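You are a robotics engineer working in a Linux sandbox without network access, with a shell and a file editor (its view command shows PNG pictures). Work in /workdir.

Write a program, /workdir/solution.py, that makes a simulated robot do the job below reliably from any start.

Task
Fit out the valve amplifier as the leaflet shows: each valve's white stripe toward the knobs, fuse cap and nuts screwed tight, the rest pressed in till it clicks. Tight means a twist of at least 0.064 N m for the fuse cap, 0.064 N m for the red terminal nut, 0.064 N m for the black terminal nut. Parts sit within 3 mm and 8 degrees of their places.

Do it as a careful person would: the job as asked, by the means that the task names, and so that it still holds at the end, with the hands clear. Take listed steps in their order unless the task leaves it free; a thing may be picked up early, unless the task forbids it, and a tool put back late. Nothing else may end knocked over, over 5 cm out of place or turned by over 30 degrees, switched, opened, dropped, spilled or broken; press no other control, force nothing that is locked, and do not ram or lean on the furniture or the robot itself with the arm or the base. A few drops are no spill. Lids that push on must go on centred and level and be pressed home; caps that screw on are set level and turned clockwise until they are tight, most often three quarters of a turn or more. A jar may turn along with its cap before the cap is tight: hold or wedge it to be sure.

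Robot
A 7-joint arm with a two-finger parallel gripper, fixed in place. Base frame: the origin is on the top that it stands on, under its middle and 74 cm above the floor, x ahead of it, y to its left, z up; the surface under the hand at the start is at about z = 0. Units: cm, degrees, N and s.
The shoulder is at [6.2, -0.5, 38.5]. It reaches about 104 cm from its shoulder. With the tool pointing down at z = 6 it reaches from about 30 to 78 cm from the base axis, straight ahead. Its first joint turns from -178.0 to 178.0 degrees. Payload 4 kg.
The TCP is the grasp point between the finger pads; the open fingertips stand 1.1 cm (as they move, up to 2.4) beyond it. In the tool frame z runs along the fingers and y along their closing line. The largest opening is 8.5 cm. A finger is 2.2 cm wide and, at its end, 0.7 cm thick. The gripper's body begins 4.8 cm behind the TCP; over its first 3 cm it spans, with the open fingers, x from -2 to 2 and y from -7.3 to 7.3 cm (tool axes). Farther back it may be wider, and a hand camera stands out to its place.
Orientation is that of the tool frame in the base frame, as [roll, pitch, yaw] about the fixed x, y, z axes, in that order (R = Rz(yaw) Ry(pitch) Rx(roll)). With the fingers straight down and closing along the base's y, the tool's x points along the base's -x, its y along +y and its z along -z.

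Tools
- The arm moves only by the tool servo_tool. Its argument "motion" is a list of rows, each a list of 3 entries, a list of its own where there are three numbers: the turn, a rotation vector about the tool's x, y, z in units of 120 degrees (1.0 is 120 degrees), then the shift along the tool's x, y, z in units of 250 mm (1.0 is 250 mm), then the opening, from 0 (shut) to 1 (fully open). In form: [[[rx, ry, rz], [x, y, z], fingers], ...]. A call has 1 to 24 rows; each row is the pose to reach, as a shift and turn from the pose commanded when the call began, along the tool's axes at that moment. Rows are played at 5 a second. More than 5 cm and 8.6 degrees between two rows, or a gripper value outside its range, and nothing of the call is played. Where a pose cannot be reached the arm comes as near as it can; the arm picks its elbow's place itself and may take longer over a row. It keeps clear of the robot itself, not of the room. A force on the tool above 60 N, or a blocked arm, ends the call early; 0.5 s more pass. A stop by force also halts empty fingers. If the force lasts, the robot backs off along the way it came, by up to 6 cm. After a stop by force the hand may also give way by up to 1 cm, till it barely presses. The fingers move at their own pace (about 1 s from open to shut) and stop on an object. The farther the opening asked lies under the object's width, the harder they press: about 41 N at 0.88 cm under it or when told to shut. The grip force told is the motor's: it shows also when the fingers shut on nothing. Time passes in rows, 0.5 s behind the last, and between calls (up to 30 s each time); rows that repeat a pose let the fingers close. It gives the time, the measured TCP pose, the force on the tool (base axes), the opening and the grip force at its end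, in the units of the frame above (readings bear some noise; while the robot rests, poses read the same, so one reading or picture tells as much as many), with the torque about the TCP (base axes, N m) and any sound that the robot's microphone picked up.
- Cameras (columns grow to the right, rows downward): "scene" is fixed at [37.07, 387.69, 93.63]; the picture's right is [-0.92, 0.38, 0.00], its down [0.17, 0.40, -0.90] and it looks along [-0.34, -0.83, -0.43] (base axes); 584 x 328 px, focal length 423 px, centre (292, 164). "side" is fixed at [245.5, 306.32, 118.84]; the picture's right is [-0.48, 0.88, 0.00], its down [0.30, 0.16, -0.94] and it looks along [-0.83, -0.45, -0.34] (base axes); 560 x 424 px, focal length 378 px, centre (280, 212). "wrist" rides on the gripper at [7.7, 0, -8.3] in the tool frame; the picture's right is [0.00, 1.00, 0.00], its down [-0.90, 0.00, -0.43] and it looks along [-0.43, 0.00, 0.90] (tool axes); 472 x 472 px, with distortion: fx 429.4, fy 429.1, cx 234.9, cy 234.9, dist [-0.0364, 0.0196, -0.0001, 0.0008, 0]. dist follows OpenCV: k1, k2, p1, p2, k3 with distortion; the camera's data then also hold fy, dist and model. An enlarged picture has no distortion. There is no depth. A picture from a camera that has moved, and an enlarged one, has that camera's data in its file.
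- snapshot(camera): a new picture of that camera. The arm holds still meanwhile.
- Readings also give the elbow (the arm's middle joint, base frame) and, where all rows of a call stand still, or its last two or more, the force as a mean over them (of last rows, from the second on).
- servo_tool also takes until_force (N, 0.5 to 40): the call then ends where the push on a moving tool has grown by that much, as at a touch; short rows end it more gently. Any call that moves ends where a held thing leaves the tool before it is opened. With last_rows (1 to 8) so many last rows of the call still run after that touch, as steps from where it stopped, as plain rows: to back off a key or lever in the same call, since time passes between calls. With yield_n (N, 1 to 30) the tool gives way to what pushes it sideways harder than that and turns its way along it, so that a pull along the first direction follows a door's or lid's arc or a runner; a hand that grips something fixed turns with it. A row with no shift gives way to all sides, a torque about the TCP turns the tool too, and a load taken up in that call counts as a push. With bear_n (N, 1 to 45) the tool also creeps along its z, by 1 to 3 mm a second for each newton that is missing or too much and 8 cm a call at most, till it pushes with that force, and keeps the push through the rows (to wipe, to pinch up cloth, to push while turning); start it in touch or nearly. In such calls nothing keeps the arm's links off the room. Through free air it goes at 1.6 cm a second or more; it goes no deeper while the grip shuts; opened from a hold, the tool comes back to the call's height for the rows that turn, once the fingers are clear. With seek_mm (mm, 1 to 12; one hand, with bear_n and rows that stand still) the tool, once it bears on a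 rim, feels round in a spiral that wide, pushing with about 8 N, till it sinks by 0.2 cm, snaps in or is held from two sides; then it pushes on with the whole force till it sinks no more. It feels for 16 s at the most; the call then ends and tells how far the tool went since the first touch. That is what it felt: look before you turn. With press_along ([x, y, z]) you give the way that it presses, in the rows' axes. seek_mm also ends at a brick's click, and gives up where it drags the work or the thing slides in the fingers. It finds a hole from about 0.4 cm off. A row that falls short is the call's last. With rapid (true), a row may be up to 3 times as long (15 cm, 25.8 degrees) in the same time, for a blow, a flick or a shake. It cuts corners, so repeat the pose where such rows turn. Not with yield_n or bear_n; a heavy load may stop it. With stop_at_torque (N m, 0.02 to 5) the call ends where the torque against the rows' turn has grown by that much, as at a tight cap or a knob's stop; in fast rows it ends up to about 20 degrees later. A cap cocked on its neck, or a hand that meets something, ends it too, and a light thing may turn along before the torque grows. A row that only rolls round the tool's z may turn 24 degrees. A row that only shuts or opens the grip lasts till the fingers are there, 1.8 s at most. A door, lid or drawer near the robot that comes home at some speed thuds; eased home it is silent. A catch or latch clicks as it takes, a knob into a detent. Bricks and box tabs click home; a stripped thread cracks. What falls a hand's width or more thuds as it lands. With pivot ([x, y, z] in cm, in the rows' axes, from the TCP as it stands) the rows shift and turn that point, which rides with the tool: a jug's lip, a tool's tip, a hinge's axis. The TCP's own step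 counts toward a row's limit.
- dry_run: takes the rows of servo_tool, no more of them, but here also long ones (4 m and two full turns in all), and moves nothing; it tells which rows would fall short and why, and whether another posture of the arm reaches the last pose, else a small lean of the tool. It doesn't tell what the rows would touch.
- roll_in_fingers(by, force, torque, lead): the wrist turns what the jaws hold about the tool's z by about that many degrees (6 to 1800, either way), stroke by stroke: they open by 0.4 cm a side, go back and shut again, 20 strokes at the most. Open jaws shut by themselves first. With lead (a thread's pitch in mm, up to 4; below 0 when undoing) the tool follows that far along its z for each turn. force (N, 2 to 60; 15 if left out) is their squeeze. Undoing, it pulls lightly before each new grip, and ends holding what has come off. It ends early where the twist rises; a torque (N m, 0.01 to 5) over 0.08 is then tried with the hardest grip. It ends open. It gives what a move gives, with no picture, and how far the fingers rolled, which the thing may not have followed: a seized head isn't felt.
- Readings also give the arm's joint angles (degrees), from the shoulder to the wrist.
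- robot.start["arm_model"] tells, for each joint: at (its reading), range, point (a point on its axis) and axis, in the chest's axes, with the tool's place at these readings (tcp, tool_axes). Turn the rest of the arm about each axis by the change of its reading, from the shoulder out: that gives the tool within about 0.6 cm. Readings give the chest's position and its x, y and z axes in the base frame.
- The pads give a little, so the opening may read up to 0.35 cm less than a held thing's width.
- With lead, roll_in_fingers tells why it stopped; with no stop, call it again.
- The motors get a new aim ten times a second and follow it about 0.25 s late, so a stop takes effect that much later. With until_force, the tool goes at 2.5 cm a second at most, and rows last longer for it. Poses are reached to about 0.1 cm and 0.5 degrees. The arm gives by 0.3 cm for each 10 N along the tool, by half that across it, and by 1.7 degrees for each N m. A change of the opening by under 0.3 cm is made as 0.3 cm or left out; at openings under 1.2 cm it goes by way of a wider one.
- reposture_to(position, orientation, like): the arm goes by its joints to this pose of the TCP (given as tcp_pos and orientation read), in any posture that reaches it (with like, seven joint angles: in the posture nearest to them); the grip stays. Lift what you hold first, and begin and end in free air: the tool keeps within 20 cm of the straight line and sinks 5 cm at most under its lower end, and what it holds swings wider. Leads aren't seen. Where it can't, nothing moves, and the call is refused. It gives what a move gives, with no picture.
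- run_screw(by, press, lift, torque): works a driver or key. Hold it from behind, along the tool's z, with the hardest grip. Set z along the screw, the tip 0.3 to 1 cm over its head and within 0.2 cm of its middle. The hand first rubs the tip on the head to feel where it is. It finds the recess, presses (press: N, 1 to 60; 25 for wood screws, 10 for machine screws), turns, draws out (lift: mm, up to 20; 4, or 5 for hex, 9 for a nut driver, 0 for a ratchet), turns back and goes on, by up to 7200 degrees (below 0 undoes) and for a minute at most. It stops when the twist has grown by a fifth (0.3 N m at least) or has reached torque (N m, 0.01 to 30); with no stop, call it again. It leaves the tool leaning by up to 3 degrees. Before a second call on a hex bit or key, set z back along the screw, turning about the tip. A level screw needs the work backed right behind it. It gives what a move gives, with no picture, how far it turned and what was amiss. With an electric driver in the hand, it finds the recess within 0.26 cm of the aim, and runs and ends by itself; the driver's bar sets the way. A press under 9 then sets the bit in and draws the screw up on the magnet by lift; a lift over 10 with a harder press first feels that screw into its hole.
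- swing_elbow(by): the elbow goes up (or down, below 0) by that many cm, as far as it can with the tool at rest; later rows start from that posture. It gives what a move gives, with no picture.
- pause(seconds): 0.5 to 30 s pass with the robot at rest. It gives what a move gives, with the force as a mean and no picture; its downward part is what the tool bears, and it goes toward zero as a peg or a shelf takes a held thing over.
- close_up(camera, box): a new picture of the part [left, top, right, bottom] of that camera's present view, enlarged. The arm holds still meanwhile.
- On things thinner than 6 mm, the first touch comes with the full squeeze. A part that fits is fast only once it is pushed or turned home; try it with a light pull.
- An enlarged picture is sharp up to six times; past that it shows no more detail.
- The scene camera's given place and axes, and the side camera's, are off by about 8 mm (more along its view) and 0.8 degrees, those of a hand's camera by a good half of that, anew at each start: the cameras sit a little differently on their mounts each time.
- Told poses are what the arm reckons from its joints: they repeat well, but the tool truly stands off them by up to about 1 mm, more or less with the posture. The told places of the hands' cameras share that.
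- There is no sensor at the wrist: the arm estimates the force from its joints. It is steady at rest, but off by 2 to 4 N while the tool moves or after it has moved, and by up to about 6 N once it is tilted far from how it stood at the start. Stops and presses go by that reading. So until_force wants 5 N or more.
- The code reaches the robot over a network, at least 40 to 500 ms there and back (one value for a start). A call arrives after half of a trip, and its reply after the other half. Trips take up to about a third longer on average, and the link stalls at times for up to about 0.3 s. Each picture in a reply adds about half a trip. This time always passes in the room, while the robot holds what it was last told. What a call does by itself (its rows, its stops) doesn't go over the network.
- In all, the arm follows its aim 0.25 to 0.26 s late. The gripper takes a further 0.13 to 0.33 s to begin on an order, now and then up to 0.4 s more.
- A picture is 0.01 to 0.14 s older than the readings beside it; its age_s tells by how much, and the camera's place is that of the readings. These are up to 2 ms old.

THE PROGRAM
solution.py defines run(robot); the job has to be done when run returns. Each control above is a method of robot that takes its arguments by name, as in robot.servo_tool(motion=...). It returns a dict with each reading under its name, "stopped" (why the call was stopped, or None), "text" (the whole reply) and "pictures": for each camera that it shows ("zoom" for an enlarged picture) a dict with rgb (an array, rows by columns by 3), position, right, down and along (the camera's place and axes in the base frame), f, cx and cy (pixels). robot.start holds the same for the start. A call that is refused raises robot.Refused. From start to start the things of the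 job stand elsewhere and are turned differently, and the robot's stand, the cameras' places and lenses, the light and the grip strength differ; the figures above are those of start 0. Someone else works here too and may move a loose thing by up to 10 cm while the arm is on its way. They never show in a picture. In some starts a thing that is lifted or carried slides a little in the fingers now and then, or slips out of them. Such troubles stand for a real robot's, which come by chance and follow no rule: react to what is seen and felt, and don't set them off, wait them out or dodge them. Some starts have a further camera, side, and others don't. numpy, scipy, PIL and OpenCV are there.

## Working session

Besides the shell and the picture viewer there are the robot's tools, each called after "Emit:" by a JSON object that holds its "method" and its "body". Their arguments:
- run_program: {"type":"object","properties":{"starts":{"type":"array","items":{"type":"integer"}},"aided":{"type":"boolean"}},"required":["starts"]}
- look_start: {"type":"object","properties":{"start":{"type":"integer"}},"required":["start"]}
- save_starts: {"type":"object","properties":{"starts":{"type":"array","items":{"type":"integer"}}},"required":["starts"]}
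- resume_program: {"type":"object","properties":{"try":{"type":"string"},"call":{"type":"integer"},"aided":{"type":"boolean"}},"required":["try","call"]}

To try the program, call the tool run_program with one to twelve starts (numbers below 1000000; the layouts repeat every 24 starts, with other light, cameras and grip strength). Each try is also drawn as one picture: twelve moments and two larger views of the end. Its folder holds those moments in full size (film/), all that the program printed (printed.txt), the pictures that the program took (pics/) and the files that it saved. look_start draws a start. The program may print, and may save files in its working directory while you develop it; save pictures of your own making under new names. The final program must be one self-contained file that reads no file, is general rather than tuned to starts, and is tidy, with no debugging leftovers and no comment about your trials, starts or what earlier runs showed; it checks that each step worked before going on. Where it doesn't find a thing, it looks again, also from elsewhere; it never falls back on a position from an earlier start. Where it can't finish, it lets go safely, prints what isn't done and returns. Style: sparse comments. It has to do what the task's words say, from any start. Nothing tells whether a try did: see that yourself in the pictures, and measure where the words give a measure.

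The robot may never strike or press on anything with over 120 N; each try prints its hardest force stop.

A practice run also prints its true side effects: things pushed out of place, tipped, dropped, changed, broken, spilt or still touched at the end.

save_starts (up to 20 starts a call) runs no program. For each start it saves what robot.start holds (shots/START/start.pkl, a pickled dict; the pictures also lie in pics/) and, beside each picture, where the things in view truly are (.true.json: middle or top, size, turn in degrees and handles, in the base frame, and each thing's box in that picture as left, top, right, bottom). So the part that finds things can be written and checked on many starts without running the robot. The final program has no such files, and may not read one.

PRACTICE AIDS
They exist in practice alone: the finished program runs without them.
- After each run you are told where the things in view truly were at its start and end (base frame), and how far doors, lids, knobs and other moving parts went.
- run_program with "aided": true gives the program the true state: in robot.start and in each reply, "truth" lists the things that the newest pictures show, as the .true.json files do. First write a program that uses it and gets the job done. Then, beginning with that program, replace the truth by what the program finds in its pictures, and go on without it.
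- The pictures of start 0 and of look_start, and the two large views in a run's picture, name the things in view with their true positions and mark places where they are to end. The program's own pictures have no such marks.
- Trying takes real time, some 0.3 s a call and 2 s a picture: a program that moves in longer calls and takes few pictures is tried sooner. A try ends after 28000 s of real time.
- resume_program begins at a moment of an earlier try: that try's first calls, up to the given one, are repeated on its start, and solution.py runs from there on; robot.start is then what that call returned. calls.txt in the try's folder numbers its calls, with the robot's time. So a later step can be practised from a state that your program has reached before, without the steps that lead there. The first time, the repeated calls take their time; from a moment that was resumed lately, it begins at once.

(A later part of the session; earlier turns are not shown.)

```bash
cd /workdir && cat src/62_look.py src/64_grip.py
```

```text
# ---------------------------------------------------------------- close looks

def refit(world, part, views, shift, lift, tip):
    """Fits the part's edges; it may shift along the bench, lift from it and tip by about so much."""
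    loose = [shift, shift, lift, tip, tip, .01 if part.kind.round and not part.lying else 12 * shift]
    others = [b for b in world.bodies() if b is not part and b is not world.walls and b.distance(part.middle[None], 15) < 15]
    others = [b for b in others if not isinstance(b, Part) or norm(b.middle - part.middle) > 1]
    pivot, step = frame(part.middle), np.clip(part.kind.radius / 8, .08, .25)
    part.pose, share = fit_edges(part.solids, part.pose, views, pivot, loose, min(shift, .6 * part.kind.radius), others, step)
    return share


def measure(world, part, views):
    """Fits the part freely and then, if it seems to rest on a level top, as resting there."""
    kind = part.kind
    share = refit(world, part, views, .5, .5, 3 if kind.height > 4 and kind.round or kind in world.tumbled else .01)
    rest = Part(kind, part.levelled())
    levels = [0, 1.6, DECK, *world.levels(part.middle[None])] + [.4] * (kind.keyed and not part.lying)
    level = min(levels, key=lambda z: abs(z - rest.bottom))
    if abs(level - rest.bottom) < .3 and norm(rotvec(rest.pose[:3, :3].T @ part.pose[:3, :3])) < (3 if kind.height > 4 else 8):
        part.pose = raised(rest.pose, level - rest.bottom)
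        share = refit(world, part, views, .15, .02, .5 if kind.keyed and part.lying else .01)
    return share


def look_at(drive, point, along=None):
    """Views of a place from above and aslant, the second along a line if one is given. Under the plate both are low."""
    ways = slanted(50, np.arange(0, 360, 15))
    costs = 0 if along is None else (90 - np.abs(angle(ways * [1, 1, 0], along) - 90)) / 8
    options = [from_above(), (np.vstack([ways, unit(ways + .45 * EZ)]), np.r_[costs + np.zeros(24), costs + np.full(24, 2)])]
    if overhang(point) > .5:
        turns = np.arange(-60, 61, 15)
        options = [(np.vstack([slanted(slant, heading(point) + side + turns) for slant in (64, 56, 48)]),
                    np.add.outer([0, .5, 2], np.abs(turns) / 10).ravel()) for side in (-30, 30)]
    views = []
    for ways, costs in options:
        for distance in (24, 36):
            with suppress(Trouble):
                drive.aim(point, distance, ways, costs)
                views.append(drive.picture(point, 19))
                break
    if views:
        rescan(drive.world, views, point, 5)
    return views


def hollowness(kind, pose, view):
    """Over 1 if the end that is the part's bottom in that pose shows a dark hollow."""
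    ring = circle(1, 0, 24)
    ring = ring * kind.radius if kind.round else ring / np.abs(ring).max(1)[:, None] * kind.solids[0].half[0]
    grey = np.log(view.blurred(.8)[..., 1] + 6)
    hollow, rim = (view.sample(grey, view.project(apply(pose, ring * share))) for share in kind.mouth[:2])
    return (np.median(rim) - np.percentile(hollow, 35)) / kind.mouth[2]


def find_mouth(drive, part, views):
    """Looks for the open end of a part, from more sides if need be, and makes that its bottom."""
    middle = frame(EZ * part.kind.height / 2)
    turns = [turn(EY, 0), turn(EY, 180)] + [turn(axis, a) for axis in (EX, EY) for a in (90, -90) if not part.kind.round]
    poses = [part.pose @ middle @ T @ inv(middle) for T in turns]
    ways = np.vstack([slanted(slant, np.arange(0, 360, 15)) for slant in (35, 55)])
    others = [b for b in drive.world.bodies() if b is not part]
    for looks_left in (3, 2, 1, 0):
        facing = [[v for v in views if unit(v.eye - T[:3, 3]) @ T[:3, 2] < -.35 and not hidden(T[None, :3, 3], v.eye, others)[0]]
                  for T in poses]
        depths = [np.mean([hollowness(part.kind, T, v) for v in some] or [0]) for T, some in zip(poses, facing)]
        unseen = [T for T, some in zip(poses, facing) if not some]
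        note_mouth(part, depths, len(unseen))
        if max(depths) > 1 or len(unseen) < 2 or not looks_left:
            break
        with suppress(Trouble):
            drive.aim(part.middle, 24, ways, -4 * sum(np.clip(-ways @ T[:3, 2], .3, .55) / .25 for T in unseen))
            views.append(drive.picture(part.middle, 19))
    part.pose = unseen[0] if max(depths) <= 1 and unseen else poses[np.argmax(depths)]


def stripe_angle(part, view):
    """Where round its axis a valve's stripe shows, as a turn from where it is thought to be."""
    turns = np.arange(-180, 180.)
    out = rot(EZ, turns) @ -EY
    P = apply(part.pose, out[:, None] * (part.solids[0].r[0] + .02) + np.outer(np.linspace(1.5, 3.2, 9), EZ))
    white = np.median(np.log(view.sample(np.float32(view.rgb), view.project(P))[..., :2].min(-1) + 10), 1)
    facing = angle(out, apply(inv(part.pose), view.eye) * [1, 1, 0])
    core = np.mean([np.roll(white, k) for k in range(-3, 4)], 0)
    rise = np.where(facing < 62, core - np.maximum(np.roll(core, 13), np.roll(core, -13)), 0)
    if rise.max() > .3:
        near = (rise.argmax() + np.arange(-13, 14)) % 360
        weights = np.clip(white[near] - (core[near[13]] - .6 * rise.max()), 0, .3 * rise.max())
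        return turns[near[13]] + np.average(np.arange(-13, 14), weights=weights), facing[near[13]]


def find_stripe(drive, part, views):
    """Walks round an upright valve till its stripe shows from the front, and turns its frame to match.

    If no stripe shows, it is thought to be on the side that couldn't be seen.
    """
    base, headings = apply(part.pose, 2.4 * EZ), np.arange(0, 360, 15)
    view, seen, hint = views[-1], [], None
    for _ in range(6):
        seen.append(heading(view.eye - base))
        copy = Part(part.kind, part.pose)
        refit(drive.world, copy, [view], .1, .05, .01)
        if found := stripe_angle(copy, view):
            part.pose = part.pose @ turn(EZ, found[0])
            if found[1] < (25 if hint is None else 45):
                part.keyed = True
                return
            hint = heading(-part.pose[:3, 1])
        if hint is None:
            unseen = np.abs(wrap(headings[:, None] - seen)).min(1)
            part.pose = part.pose @ turn(EZ, headings[unseen.argmax()] - heading(-part.pose[:3, 1]))
            costs = -np.minimum(unseen, 110) / 15
        else:
            costs = np.abs(wrap(headings - hint)) / 8
        try:
            drive.aim(base, 22, np.vstack([slanted(55, headings), slanted(40, headings)]), np.r_[costs, costs + 1.5])
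        except Trouble:
            return
        view = drive.picture(part.middle, part.kind.height + 2)


def likeliest(world, part, views, any_way_up):
    """The best fit among the parts and poses that look much the same from afar, and the share of its edges met."""
    foot = frame(part.middle * [1, 1, 0] + EZ * world.levels(part.middle[None]))
    kinds = [part.kind] + [kind for kind in world.loose_kinds() if kind is LOOKALIKES.get(part.kind)]
    rivals = []
    for kind in kinds:
        poses = [part.pose]
        if any_way_up and (kind.height < 3 or not kind.round):
            yaws = np.arange(0, 180, 30) if kind.round else heading(part.pose[:3, 2 * part.lying]) + np.array([0, 90])
            poses += [foot @ turn(EZ, yaw) @ kind.rest(tilt) for tilt, yaw in [(0, yaws[0]), *product([90], yaws)]]
        rivals += [Part(kind, T @ turn(EZ, spin), part.score) for T in poses for spin in ((0,) if kind.round else (0, 90))]
    shares = [measure(world, rival, views) for rival in rivals]
    if any_way_up and max(shares) < .7 and part.kind.round and not part.kind.keyed:
        # It may lean on something.
        middles = {tuple(p.middle) for p in (part, rivals[np.argmax(shares)])}
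        for kind, middle, tilt, yaw in product(kinds, middles, (20, 45, 70), range(0, 360, 40)):
            rivals.append(Part(kind, frame(middle, rot(EZ, yaw) @ rot(EY, tilt)) @ frame(-EZ * kind.height / 2), part.score))
            shares.append(refit(world, rivals[-1], views, .7, .7, 15) - .1)
    return rivals[np.argmax(shares)], max(shares)


def examine(drive, guess, kind):
    """Looks closely where a part of that kind is thought to be and gives what is there, or None."""
    world, tumbled = drive.world, kind in drive.world.tumbled
    if not (views := look_at(drive, guess.middle, guess.pose[:3, 2] if kind.mouth and guess.lying else None)):
        return None
    near = [p for p in world.parts if not p.seat and p.kind in (kind, LOOKALIKES.get(kind)) and norm(p.middle - guess.middle) < 3]
    part = min(near, key=lambda p: norm(p.middle - guess.middle), default=guess)
    if near:
        world.parts.remove(part)
    elif any(p.distance(guess.middle[None])[0] < 0 for p in world.parts):
        return None
    part, share = likeliest(world, part, views, tumbled)
    if share < (.3 if near else .55):
        return None
    world.parts.append(part)
    if kind is SHIELD or kind.mouth and tumbled:
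        find_mouth(drive, part, views)
        part.pose = likeliest(world, part, views, False)[0].pose
    part.checked = True
    if kind.keyed and part.tilt < 10:
        find_stripe(drive, part, views)
    return part


def follow_amplifier(drive):
    """Finds the amplifier again, with all that is fitted to it."""
    world, pose = drive.world, drive.world.amp.pose
    for distance, reach in ((50, 1.2), (30, .5)):
        drive.aim(apply(pose, DECK * EZ), distance, *from_above())
        view = drive.picture()
        pose, share = max((fit_edges(CHASSIS, seed, [view], seed, np.multiply([2, 2, .001, .01, .01, 4], reach), reach, step=.4)
                           for seed in [pose, *spot_amplifier(view)]), key=lambda found: found[1])
    if share > .25:
        for part in world.parts:
            if part.seat:
                part.pose = pose @ inv(world.amp.pose) @ part.pose
        world.amp.pose = pose


def sight_amplifier(drive):
    """The amplifier's pose as it shows from here, which takes in the arm's error in this posture."""
    world, view = drive.world, drive.picture()
    others = [p for p in world.parts if p.seat] + [STAND, drive.held]
    pivot = frame(drive.held.middle * [1, 1, 0] + DECK * EZ)
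    pose, share = fit_edges(CHASSIS, world.amp.pose, [view], pivot, [.1, .1, .03, .01, .01, .1], .3, others)
    if share < .25:
        raise Shifted("the amplifier isn't where it was")
    return pose
# ---------------------------------------------------------------- how a part sits in the fingers

def edge_pixels(view):
    """The edges in a picture that aren't the hand's, and the direction of each as one of eight."""
    view.shut_out([])
    soft = cv2.GaussianBlur(view.soft, (0, 0), 1.2)
    dx, dy = (np.int16(100 * cv2.Sobel(soft, -1, *order)) for order in ((1, 0), (0, 1)))
    rows, columns = np.nonzero((cv2.Canny(dx, dy, 80, 160, L2gradient=True) > 0) & (view.depth > 0))
    doubled = ((dx[rows, columns] + 1j * dy[rows, columns]) ** 2).sum(1)
    return np.stack([columns, rows], 1), np.int32(np.round(np.angle(doubled) * 4 / np.pi)) % 8


def edge_gaps(view):
    """For each of the eight directions, how far each pixel is from an edge that runs about that way."""
    uv, ways = edge_pixels(view)
    free = np.ones((8, *view.depth.shape), np.uint8)
    for spread in (-1, 0, 1):
        free[(ways + spread) % 8, uv[:, 1], uv[:, 0]] = 0
    return np.array([cv2.distanceTransform(layer, cv2.DIST_L2, 3) for layer in free])


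class Imprint:
    """The edges that a part shows when it has just been gripped, and those that its shape gives, as points on it."""

    def __init__(self, part, view):
        uv, ways = edge_pixels(view)
        k = np.nonzero(view.silhouette(apply(part.pose, part.kind.hull), .15 * view.scale(part.middle))[uv[:, 1], uv[:, 0]])[0]
        k = k[::len(k) // 400 + 1]
        depths = norm(part.middle - view.eye) + np.arange(-7, 7, .05)
        P = view.eye + unit(view.rays(uv[k]))[:, None] * depths[:, None]
        gap = np.maximum(part.distance(P, .3), 0)
        on = gap.min(1) < .15
        shape, _, normals = outline(view, part.solids, part.pose, [], np.clip(part.kind.radius / 20, .04, .12))
        self.points = np.vstack([apply(inv(part.pose), P[np.arange(len(P)), gap.argmin(1)][on]), shape])
        self.ways = np.r_[ways[k][on], np.int32(np.round(heading(normals) / 22.5)) % 8]

    def find(self, grasp, views):
        """The part's pose in the tool's frame: grasp, unless the views show clearly that it has slid between the pads."""
        maps, reach = [edge_gaps(view) for view in views], tip(views[0].opening)
        pivot, down = frame(EZ * (reach - 1)), unit(views[0].tool[2, :3] * [-1, 0, -1])

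        def slid(x):
            return pivot @ frame(x * [1, 0, 1], rot(EY, 15 * x[..., 1])) @ inv(pivot) @ grasp

        def oddness(x):
            """Things slide down, and seldom turn."""
            return norm(x - np.maximum(x @ down, 0)[..., None] * down)

        def scores(x, blur, stride=1):
            P, met = apply(slid(x), self.points[::stride]), 1
            for view, gaps in zip(views, maps):
                row, column, shows = view.read(apply(view.tool, P))
                met = np.minimum(met, np.where(shows, np.exp(-(gaps[self.ways[::stride], row, column] / blur) ** 2), .15))
            gripped = ((np.abs(P[..., 0]) < 1.3) & (P[..., 2] < reach + .2)).any(-1)
            return gripped * met.sum(-1) / (met.shape[-1] + 60 / stride) - .02 * norm(x) - .06 * oddness(x)

        def polish(x, steps):
            for step in steps:
                tries = x + step * cube
                score = scores(tries, max(1.5, step * px))
                x = tries[score.argmax()]
            return score.max(), x

        px, cube = views[0].scale(apply(views[0].tool, pivot[:3, 3])), np.array(list(product((0, -1, 1), repeat=3)))
        grid = np.array(list(product(np.linspace(-3, 3, 31), repeat=3)))
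        grid = grid[oddness(grid) < 1.7]
        seeds = [*grid[np.argsort(-scores(grid, .15 * px, 2))[:30]], np.zeros(3)]
        best, x = max((polish(seed, np.repeat([.12, .06, .03, .015], 3)) for seed in seeds), key=lambda found: found[0])
        still = polish(np.zeros(3), [.04, .02, .02])[0]
        note_slip(x, best, still)
        clearness = min((best - still) / .06, best / (.15 + .2 * oddness(x) + .03 * norm(x)))
        return slid(x) if clearness > (1 if len(views) == 1 else .7) else grasp
```

```bash
cd /workdir && cat src/65_plan.py src/80_job.py
```

```text
# ---------------------------------------------------------------- choosing a grip

Hold = namedtuple("Hold", "cost tool width")
Stance = namedtuple("Stance", "cost tool opening rise postures")
Plan = namedtuple("Plan", "cost hold taking leaving goal")
CLEAR = 13.5
# Ways to come down: how much wider than the part, how far to one side of it, and a cost.
GAPES = [(2.2, 0, 0), (1.2, 0, .4), (.6, 0, 1.5), (2.2, .75, 3), (2.2, -.75, 3)]


@cache
def holds(kind):
    """The grips on a part, as the tool's pose in its frame; they lean about the closing line."""
    if kind.height > 4:
        depths, asides = {1.5: 0, .9: .6, .45: 2, .1: 7, -.3: 14}, {0: 0}
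        leans = np.array([0, 10, 20, 30, 45, 60, 70, 80, 90, 105, 120, 135, 150])
    else:
        depths, asides = {.65: 0, .4: .5, .15: 1.2, 0: 4, -.15: 6}, {0: 0, .2: .4, .4: .8, .6: 1.2, 1: 16}
        leans = np.array([0, 10, 18, 24, 30, 37, 45, 60, 75, 90, 120, 135, 150])
    across = [(1.5 * k + .3 * (lean < 0), frame(EZ * height, rot(EZ, spin) @ rot(EY, 180 + lean)), kind.width(height, spin))
              for (k, height), lean, spin in product(enumerate(kind.holds), {*leans, *-leans}, (0,) if kind.round else (0, 90))]
    # A grip from end to end serves to bring a lying part into the open.
    endwise = [(12, frame(EZ * kind.height / 2, rot(EX, a)), kind.height) for a in (90, -90) if kind.round and kind.height < 7]
    found = []
    for (cost, middle, width), depth, aside in product(across + endwise, depths, {*asides, *(-a for a in asides)}):
        tool = middle @ frame((aside, 0, depth - tip(width)))
        P, margins = hand_balls(round(width, 1))
        if depth + kind.radius / 2 > .25 and (Body(kind.solids).distance(apply(tool, P)) > 2 * margins - .3).all():
            found.append(Hold(cost + depths[depth] + asides[abs(aside)], tool, width))
    return found


def crowding(world, tools, opening, rises, part, skip):
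    """Grows as the hand, on its way down to each of the tool poses, comes near things; infinite where it touches."""
    P, margins = hand_balls(round(opening, 1))
    W = apply(raised(tools[:, None], np.array(rises)), P)
    spare = world.distance(W, 1.3, skip) - margins
    cost = pinch(spare, .7).sum(2).max(1) / 6
    cost += 1.5 * np.maximum(.25 - world.clutter.distance(W[:, 0]), 0).sum(1)
    if part:
        spare = np.minimum(spare, part.distance(W, 1.3) - margins)
    return np.where(spare.min((1, 2)) > 0, cost, np.inf)


def hold_tools(part, hold, ease):
    """The tool's pose at each spin of the hold about the part's axis, and a cost for leaning by more than ease."""
    tools = part.pose @ turn(EZ, part.kind.spins) @ hold.tool
    lean, roll = angle(tools[:, :3, 2], -EZ), 90 - angle(tools[:, :3, 1], EZ)
    corners = tools[:, 2, 3] + tools[:, 2, 2] * tip(hold.width) - np.abs(tools[:, 2, :2]) @ [1.1, hold.width / 2]
    return tools, np.where((lean < 92) & (np.abs(roll) < 40) & (corners > .1), (lean / ease) ** 2 + (roll / 18) ** 2, np.inf)


def stances(drive, part, hold, ease, skip):
    """The best way to come down on the part with the hold, for each of its spins."""
    world, arm = drive.world, drive.arm
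    middles, leaning = hold_tools(part, hold, ease)
    tools, costs, openings = middles.copy(), np.full(len(middles), np.inf), np.zeros(len(middles))
    closed = {}
    for wider, aside, extra in GAPES if part is skip else GAPES[:3]:
        shifted, opening = middles @ frame(aside * EY), min(hold.width + wider, OPEN)
        k = np.nonzero(leaning + extra < costs)[0]
        if len(k) and aside not in closed:
            closed[aside] = leaning.copy()
            closed[aside][k] += crowding(world, shifted[k], hold.width, [0], None, skip)
        if len(k) and len(k := k[closed[aside][k] + extra < costs[k]]):
            cost = closed[aside][k] + extra + crowding(world, shifted[k], opening, [0, 1.5, 3.5, 6, 9], part, skip)
            k, cost = k[cost < costs[k]], cost[cost < costs[k]]
            tools[k], costs[k], openings[k] = shifted[k], cost, opening
    found = [Stance(np.inf, *[None] * 4)] * len(tools)
    left = np.nonzero(costs < np.inf)[0]
    k, q = arm.postures(tools[left]) if len(left) else (left, None)
    if len(k):
        k, strain = left[k], arm.strain(q)
        lowest = apply(tools[k], hand_balls(round(hold.width, 1))[0])[..., 2].min(1)
        lowest = np.minimum(lowest, apply(part.pose, part.kind.hull)[:, 2].min())
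        rise = max(CLEAR, part.kind.entry + 2.5) - lowest
        good, spare = True, drive.arm_room(q)
        for share, extra in ((.2, np.inf), (.45, 6), (.7, 3), (1, 0)):
            q, fine = arm.follow(q, raised(tools[k], share * rise))
            spare, strain = np.minimum(spare, drive.arm_room(q)), np.maximum(strain, arm.strain(q))
            good &= fine & (spare > 0)
            cost = np.where(good & (lowest + share * rise > apply(part.pose, part.kind.hull)[:, 2].max() * (share < 1)),
                            costs[k] + strain + extra + 4 * pinch(spare, 4) + drive.effort(q) / 4, np.inf)
            order = np.argsort(cost)
            for n in order:
                if cost[n] < found[k[n]].cost:
                    postures = q[order[(k[order] == k[n]) & (cost[order] < cost[n] + 4)]]
                    found[k[n]] = Stance(cost[n], tools[k[n]], openings[k[n]], share * rise[n], postures)
    return found


def plan(drive, part, goals, limit=np.inf):
    """The cheapest grip that takes the part to one of the goals, if it costs less than limit."""
    kind, best, takings = part.kind, None, {}
    fitting = any(goal.seat for goal in goals)
    ease = 22 if fitting else 50
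    options = [hold._replace(cost=hold.cost + drive.whim * drive.dice.random()) for hold in holds(kind)]
    options = [(hold.cost + hold_tools(part, hold, 50)[1].min(), hold) for hold in options]
    options = [(cost + hold_tools(goal, hold, ease)[1].min(), hold, goal) for cost, hold in options if cost < limit for goal in goals]
    for least, hold, goal in sorted(options, key=lambda option: option[0]):
        if least + (2 if best else 0) >= limit:
            break
        if id(hold) not in takings:
            takings[id(hold)] = stances(drive, part, hold, 50, part)
        taking = takings[id(hold)]
        if hold.cost + min(s.cost for s in taking) >= limit:
            continue
        leaving = stances(drive, goal, hold, ease, part)
        first, second = (np.array([s.cost for s in ends]) for ends in (taking, leaving))
        if fitting and kind.thread:
            second += sum(np.roll(second == np.inf, k) * (3, 1, .3)[abs(k) - 1] for k in (-3, -2, -1, 1, 2, 3))
        costs = hold.cost + first[:, None] + second
        if fitting and kind.keyed:
            # The glass has flats, and the jaws hold it best on those.
            costs = np.where(np.eye(len(costs)), costs + .7 * (kind.spins % 36 != 0), np.inf)
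        elif kind.keyed and part.tilt < 10:
            # It is set down with its stripe where that can be seen.
            costs += (wrap(kind.spins[:, None] - kind.spins) / 60) ** 2
        a, b = np.unravel_index(costs.argmin(), costs.shape)
        if costs[a, b] < limit:
            limit, best = costs[a, b], Plan(costs[a, b], hold, taking[a], leaving[b], goal)
    return best


def replan(drive, goals):
    """The cheapest way to one of the goals for the part that is held, as it now sits in the fingers."""
    part = drive.held
    hold = Hold(0, inv(part.grasp), part.width)
    plans = [Plan(stance.cost, hold, None, stance, goal) for goal in goals
             for stance in stances(drive, goal, hold, 22 if goal.seat else 50, None)[:1 if goal.seat and part.kind.keyed else None]]
    best = min(plans, key=lambda way: way.cost, default=None)
    return best if best and best.cost < np.inf else None


def open_spots(world, skip):
    """Other places on the bench with much room round them, at an easy reach and well inside its edge."""
    grid = lattice(np.arange(-52, 36, 2), np.arange(-26, 32, 2)).reshape(-1, 3)
    cells = apply(world.amp.pose, grid) * [1, 1, 0]
    room = np.minimum(world.distance(cells + EZ, 9, skip, floor=False), world.clutter.distance(cells + EZ) + 1)
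    worth = room + world.distance(cells + 12 * EZ, 20, skip, floor=False) / 4 - ((norm(cells - 6 * EX) - 45) / 12) ** 2
    worth += np.minimum(grid[:, 1] + 16, 0) / 5
    if skip and not skip.lying:
        room[norm((cells - skip.middle)[:, :2]) < 8] = 0
    spots = []
    for k in np.argsort(-worth):
        if len(spots) < 4 and room[k] > 4 and all(norm(cells[k] - spot) > 15 for spot in spots):
            spots.append(cells[k])
    return spots


def open_sides(world, part, spot):
    """The headings from a spot, first those toward which the hand has the most room to lean."""
    ways = slanted(55, np.arange(0, 360, 30))
    room = world.distance(spot + ways[:, None] * np.arange(8, 33, 4)[:, None], 12, part, floor=False).min(1)
    room -= np.abs(norm((spot + 30 * ways - 6 * EX)[:, :2]) - 55) / 10
    return heading(ways[np.argsort(-room)])


def lying_at(world, part, spots, count=2):
    """The best ways for the part to lie at each of the spots, with its top toward an open side."""
    return [Part(part.kind, frame(spot) @ turn(EZ, side) @ part.kind.rest(90))
            for spot in spots for side in open_sides(world, part, spot)[:count]]


def openness(world, part, places):
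    """Grows with the room that the hand and the arm would have for the part at each of the places."""
    probe = np.vstack([circle(r, z, 12) for r, z in ((part.kind.radius + .8, 0), (part.kind.radius + 1.6, 0), (4, 3), (6, 7))])
    room = world.distance(places[:, None] + probe, .5, part, floor=False).clip(0).mean(1)
    return 12 * room - overhang(places).clip(-6) + .3 * norm((places - 6 * EX)[:, :2]).clip(0, 32)


def way_out(drive, part):
    """A way to drag a part out of a tight place: where the shut fingertips bear on it, the pull, and a posture."""
    world, arm, hull = drive.world, drive.arm, apply(part.pose, part.kind.hull)
    P, margins = hand_balls(0)
    crest = hull[hull[:, 2] > hull[:, 2].max() - .15]
    spots = np.vstack([crest.mean(0), (crest.mean(0) + 4 * crest[np.unique((crest @ circle(1, 0, 4).T).argmax(0))]) / 5])
    R = (rot(EZ, np.arange(0, 360, 10))[:, None, None] @ rot(EY, np.arange(188, 261, 6))[:, None]
         @ rot(EZ, np.arange(0, 360, 45))).reshape(-1, 3, 3)
    lowest = np.clip(-20 * R[:, 2], -1, 1) * [1.1, .7, 0] + EZ * tip(0)
    touches = (frame(spots[:, None], R) @ frame(-lowest)).reshape(-1, 4, 4)
    for stride, height in ((15, 0), (1, 0), (1, .4)):
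        touches = touches[world.room(apply(raised(touches, height), P[::stride]), margins[::stride], part) > 0]
    touches = touches[drive.dice.permutation(len(touches))[:300]]
    pulls = np.vstack([circle(far, 0, 16) for far in (2, 4, 7)])
    room = world.distance(hull + np.multiply.outer([0, .25, .5, .75, 1], pulls)[:, :, None], 1, part, floor=False).min(2)
    gains = openness(world, part, part.middle + pulls) - openness(world, part, part.middle[None])
    gains += drive.whim * drive.dice.random(len(pulls)) / 8
    gains *= (room.min(0) > np.minimum(room[0], .3) - .2) & (world.levels(part.middle + pulls) > part.bottom - 2)
    for pull in pulls[np.argsort(-gains)[:(gains > .3).sum()]]:
        paths = np.stack([touches @ frame(-back * EZ) for back in (9, 6, 3)] + [frame(share * pull) @ touches for share in (0, .5, 1)]
                         + [frame(pull) @ touches @ frame(-back * EZ) for back in (3, 6, 9)], 1)
        for stop in (5, 4, 6, 7, 8, 2, 1, 0):
            paths = paths[world.room(apply(raised(paths[:, stop], .2), P), margins, part) > .1]
        if len(paths) and len((found := arm.postures(paths[:, 0]))[0]):
            k, first = found
            q, cost = first, drive.effort(first)
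            for stop in range(9):
                q, good = arm.follow(q, paths[k, stop])
                cost = np.where(good & (drive.arm_room(q) > .5), cost, np.inf)
            if cost.min() < np.inf:
                return paths[k[cost.argmin()], 3], pull, first[cost.argmin()]


def detour(drive, part, tries=0):
    """A way to set the part down in the open: upright, unless it is much easier to lay it."""
    spots = open_spots(drive.world, part)
    way = plan(drive, part, [Part(part.kind, frame(spot) @ turn(EZ, 90 + open_sides(drive.world, part, spot)[0])) for spot in spots])
    if part.tilt > 45:
        way = plan(drive, part, lying_at(drive.world, part, spots), way.cost - 7 * (1 + tries) if way else np.inf) or way
        way = way or plan(drive, part, lying_at(drive.world, part, spots, 8))
    if part.tilt > 135 and not way:
        way = plan(drive, part, [Part(part.kind, frame(spot) @ part.kind.rest(180)) for spot in spots])
    return way
# ---------------------------------------------------------------- the job

def get_to_know(drive):
    world = drive.world
    drive.line(raised(drive.tool, max(0, 40 - drive.tool[2, 3])))
    amp, view = find_amplifier(drive)
    world.furnish(amp)
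    views = [view]
    calibrate(drive, views)
    world.furnish(world.amp.pose)
    bench = survey(drive)
    for reach in (.6, .3):
        fit_mount(drive, views + bench, reach)
    world.furnish(world.amp.pose)
    views = views[:3] + bench
    world.wood = wood_shade(views, world)
    for view in views:
        view.shut_out([STAND, world.amp])
        view.weigh(world.wood)
    find_fixtures(world, views)
    rate(world, views)
    find_holder(world, views)
    rescan(world, views, np.zeros(3), 200)
    world.explored = True
    # A tall part that has been overlooked could be knocked over.
    if Counter(kind for kind, _ in STEPS if kind.height > 4) - Counter(p.kind for p in world.parts):
        look_everywhere(drive)
    world.bare = world.clutter.gap > .8


def look_everywhere(drive):
    world, views = drive.world, survey(drive)
    rate(world, views)
    find_holder(world, views)
    rescan(world, views, np.zeros(3), 200)


def look_round(drive, place):
    with suppress(Trouble):
        drive.aim(place * [1, 1, 0], 40, *from_above())
        rescan(drive.world, [drive.picture()], place, 16)


def find_fallen(drive):
    """Looks for a part that has slipped out: where that happened, and everywhere if it isn't there."""
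    world = drive.world
    (kind, place), world.fallen = world.fallen, None
    before = [p for p in world.parts if p.kind is kind]
    look_round(drive, place)
    if kind is FUSE:
        expect_fuse(world)
    if sum(p.kind is kind for p in world.parts) <= len(before):
        look_everywhere(drive)
    for part in world.parts:
        part.score += part.kind is kind and all(norm(part.middle - p.middle) > 2 for p in before)


def search(drive, kind):
    """Looks all over the bench and under the robot's plate, twice. After each look it yields the round's number."""
    for rounds in (1, 2):
        look_everywhere(drive)
        yield rounds
        for nook in NOOKS if kind in drive.world.tumbled else ():
            look_at(drive, nook)
            yield rounds
        drive.world.tumble(kind)


def fetch(drive, kind):
    """A loose part of that kind, measured closely. Looks round where it was and then everywhere, if need be."""
    world, vain, looks, surveys = drive.world, list(drive.world.vain), search(drive, kind), 0

    def misses(part, radius):
        return sum(norm(part.middle - place) < radius for place in vain)

    def promise(part):
        return part.score + 2 * (part.kind is kind) + .5 * bool(misses(part, 14)) - 3 * misses(part, 2.5)

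    for _ in range(28):
        guess = max((p for p in world.parts if not p.seat and misses(p, 2.5) < 2 + surveys
                     and (p.kind is kind or p.kind is LOOKALIKES.get(kind) and not p.checked)), key=promise, default=None)
        if not guess:
            if not (surveys := next(looks, 0)):
                break
        elif not (part := examine(drive, guess, kind)):
            vain.append(guess.middle)
            look_round(drive, guess.middle)
        elif part.kind is kind:
            return part
    raise Missing(f"no {kind.name} is in sight")


def make_room(drive, part):
    """Puts one of the part's neighbours aside."""
    gaps = {p: part.distance(apply(p.pose, p.kind.hull), 9).min() for p in drive.world.parts if p is not part and not p.seat}
    for guess in sorted(gaps, key=gaps.get)[:3]:
        if gaps[guess] < 7 and (other := examine(drive, guess, guess.kind)) and (way := detour(drive, other)):
            take(drive, other, way)
            return set_down(drive, way)
    raise Trouble(f"no way to grip the {part.kind.name}")


def advance(drive, kind, place, tries):
    """Takes a part to its seat, or nearer to it."""
    world = drive.world
    part = next((p for p in world.parts if p.kind is kind and p.seat == place), None) or fetch(drive, kind)
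    if part.seat and not kind.thread:
        return make_fast(drive, part)
    seat = Part(kind, world.amp.pose @ frame((*place, kind.home)))
    seat.seat = place

    def direct(limit):
        return plan(drive, part, [seat], limit + 4 * tries) if part.keyed or not kind.keyed else None

    limit = np.inf if part.seat or kind is FUSE else 20 if part.tilt < 10 else 7
    way = direct(limit) or detour(drive, part, tries) or direct(np.inf)
    awkward = not way or sum(norm(part.middle - place) < 2 for place in world.vain) > 1
    if awkward and (part.lying or kind.height < 3 or not kind.round) and not part.seat and (out := way_out(drive, part)):
        world.vain = []
        return draw_out(drive, part, *out)
    if not way:
        return make_room(drive, part)
    take(drive, part, way)
    (fit if way.goal is seat else set_down)(drive, way)


def recover(drive):
    """Gets the hand empty and into free air."""
    world, part = drive.world, drive.held
    if part and not part.seat:
        with suppress(Trouble):
            drive.rise(CLEAR + 5)
            has_slid(drive)
            spots = open_spots(world, None)
            upright = [Part(part.kind, frame(spot)) for spot in spots]
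            if way := replan(drive, upright) or replan(drive, lying_at(world, part, spots)):
                set_down(drive, way)
        if drive.held:
            with suppress(Trouble):
                lower(drive, down_by(drive, drive.lowest() + .5), 6)
    with suppress(Trouble):
        if drive.held:
            let_go(drive, min(part.width + .8, OPEN))
        elif drive.opening > drive.asked + .2:
            drive.grip(min(drive.opening + 1.2, OPEN))
        drive.rise(CLEAR + 2)


def steps_left(world):
    return [(kind, place) for kind, place in STEPS if not any(p.kind is kind and p.seat == place and p.fast for p in world.parts)]


def work(drive):
    tries = 0
    while (steps := steps_left(drive.world)) and tries < 12:
        try:
            if drive.world.fallen:
                find_fallen(drive)
            advance(drive, *steps[0], tries)
        except Missing:
            raise
        except Trouble as trouble:
            note_trouble(drive, trouble)
            drive.whim += 1
            if drive.whim > 1:
                drive.world.tumble(steps[0][0])
            recover(drive)
            if isinstance(trouble, Shifted):
                follow_amplifier(drive)
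        tries += 1
        drive.whim += tries > 3
        if steps_left(drive.world) != steps:
            tries, drive.whim, drive.world.vain = 0, 0, []


def run(robot):
    drive = Driver(robot, World())
    try:
        get_to_know(drive)
        work(drive)
    except Trouble as trouble:
        print(f"Stopped: {trouble}.")
    recover(drive)
    with suppress(Trouble):
        drive.rise(CLEAR + 12)
        if drive.world.explored:
            drive.aim(drive.world.at(0, -3, DECK), 46, *from_above())
    if steps := steps_left(drive.world):
        print("Not done:", ", ".join(kind.name for kind, _ in steps))
```

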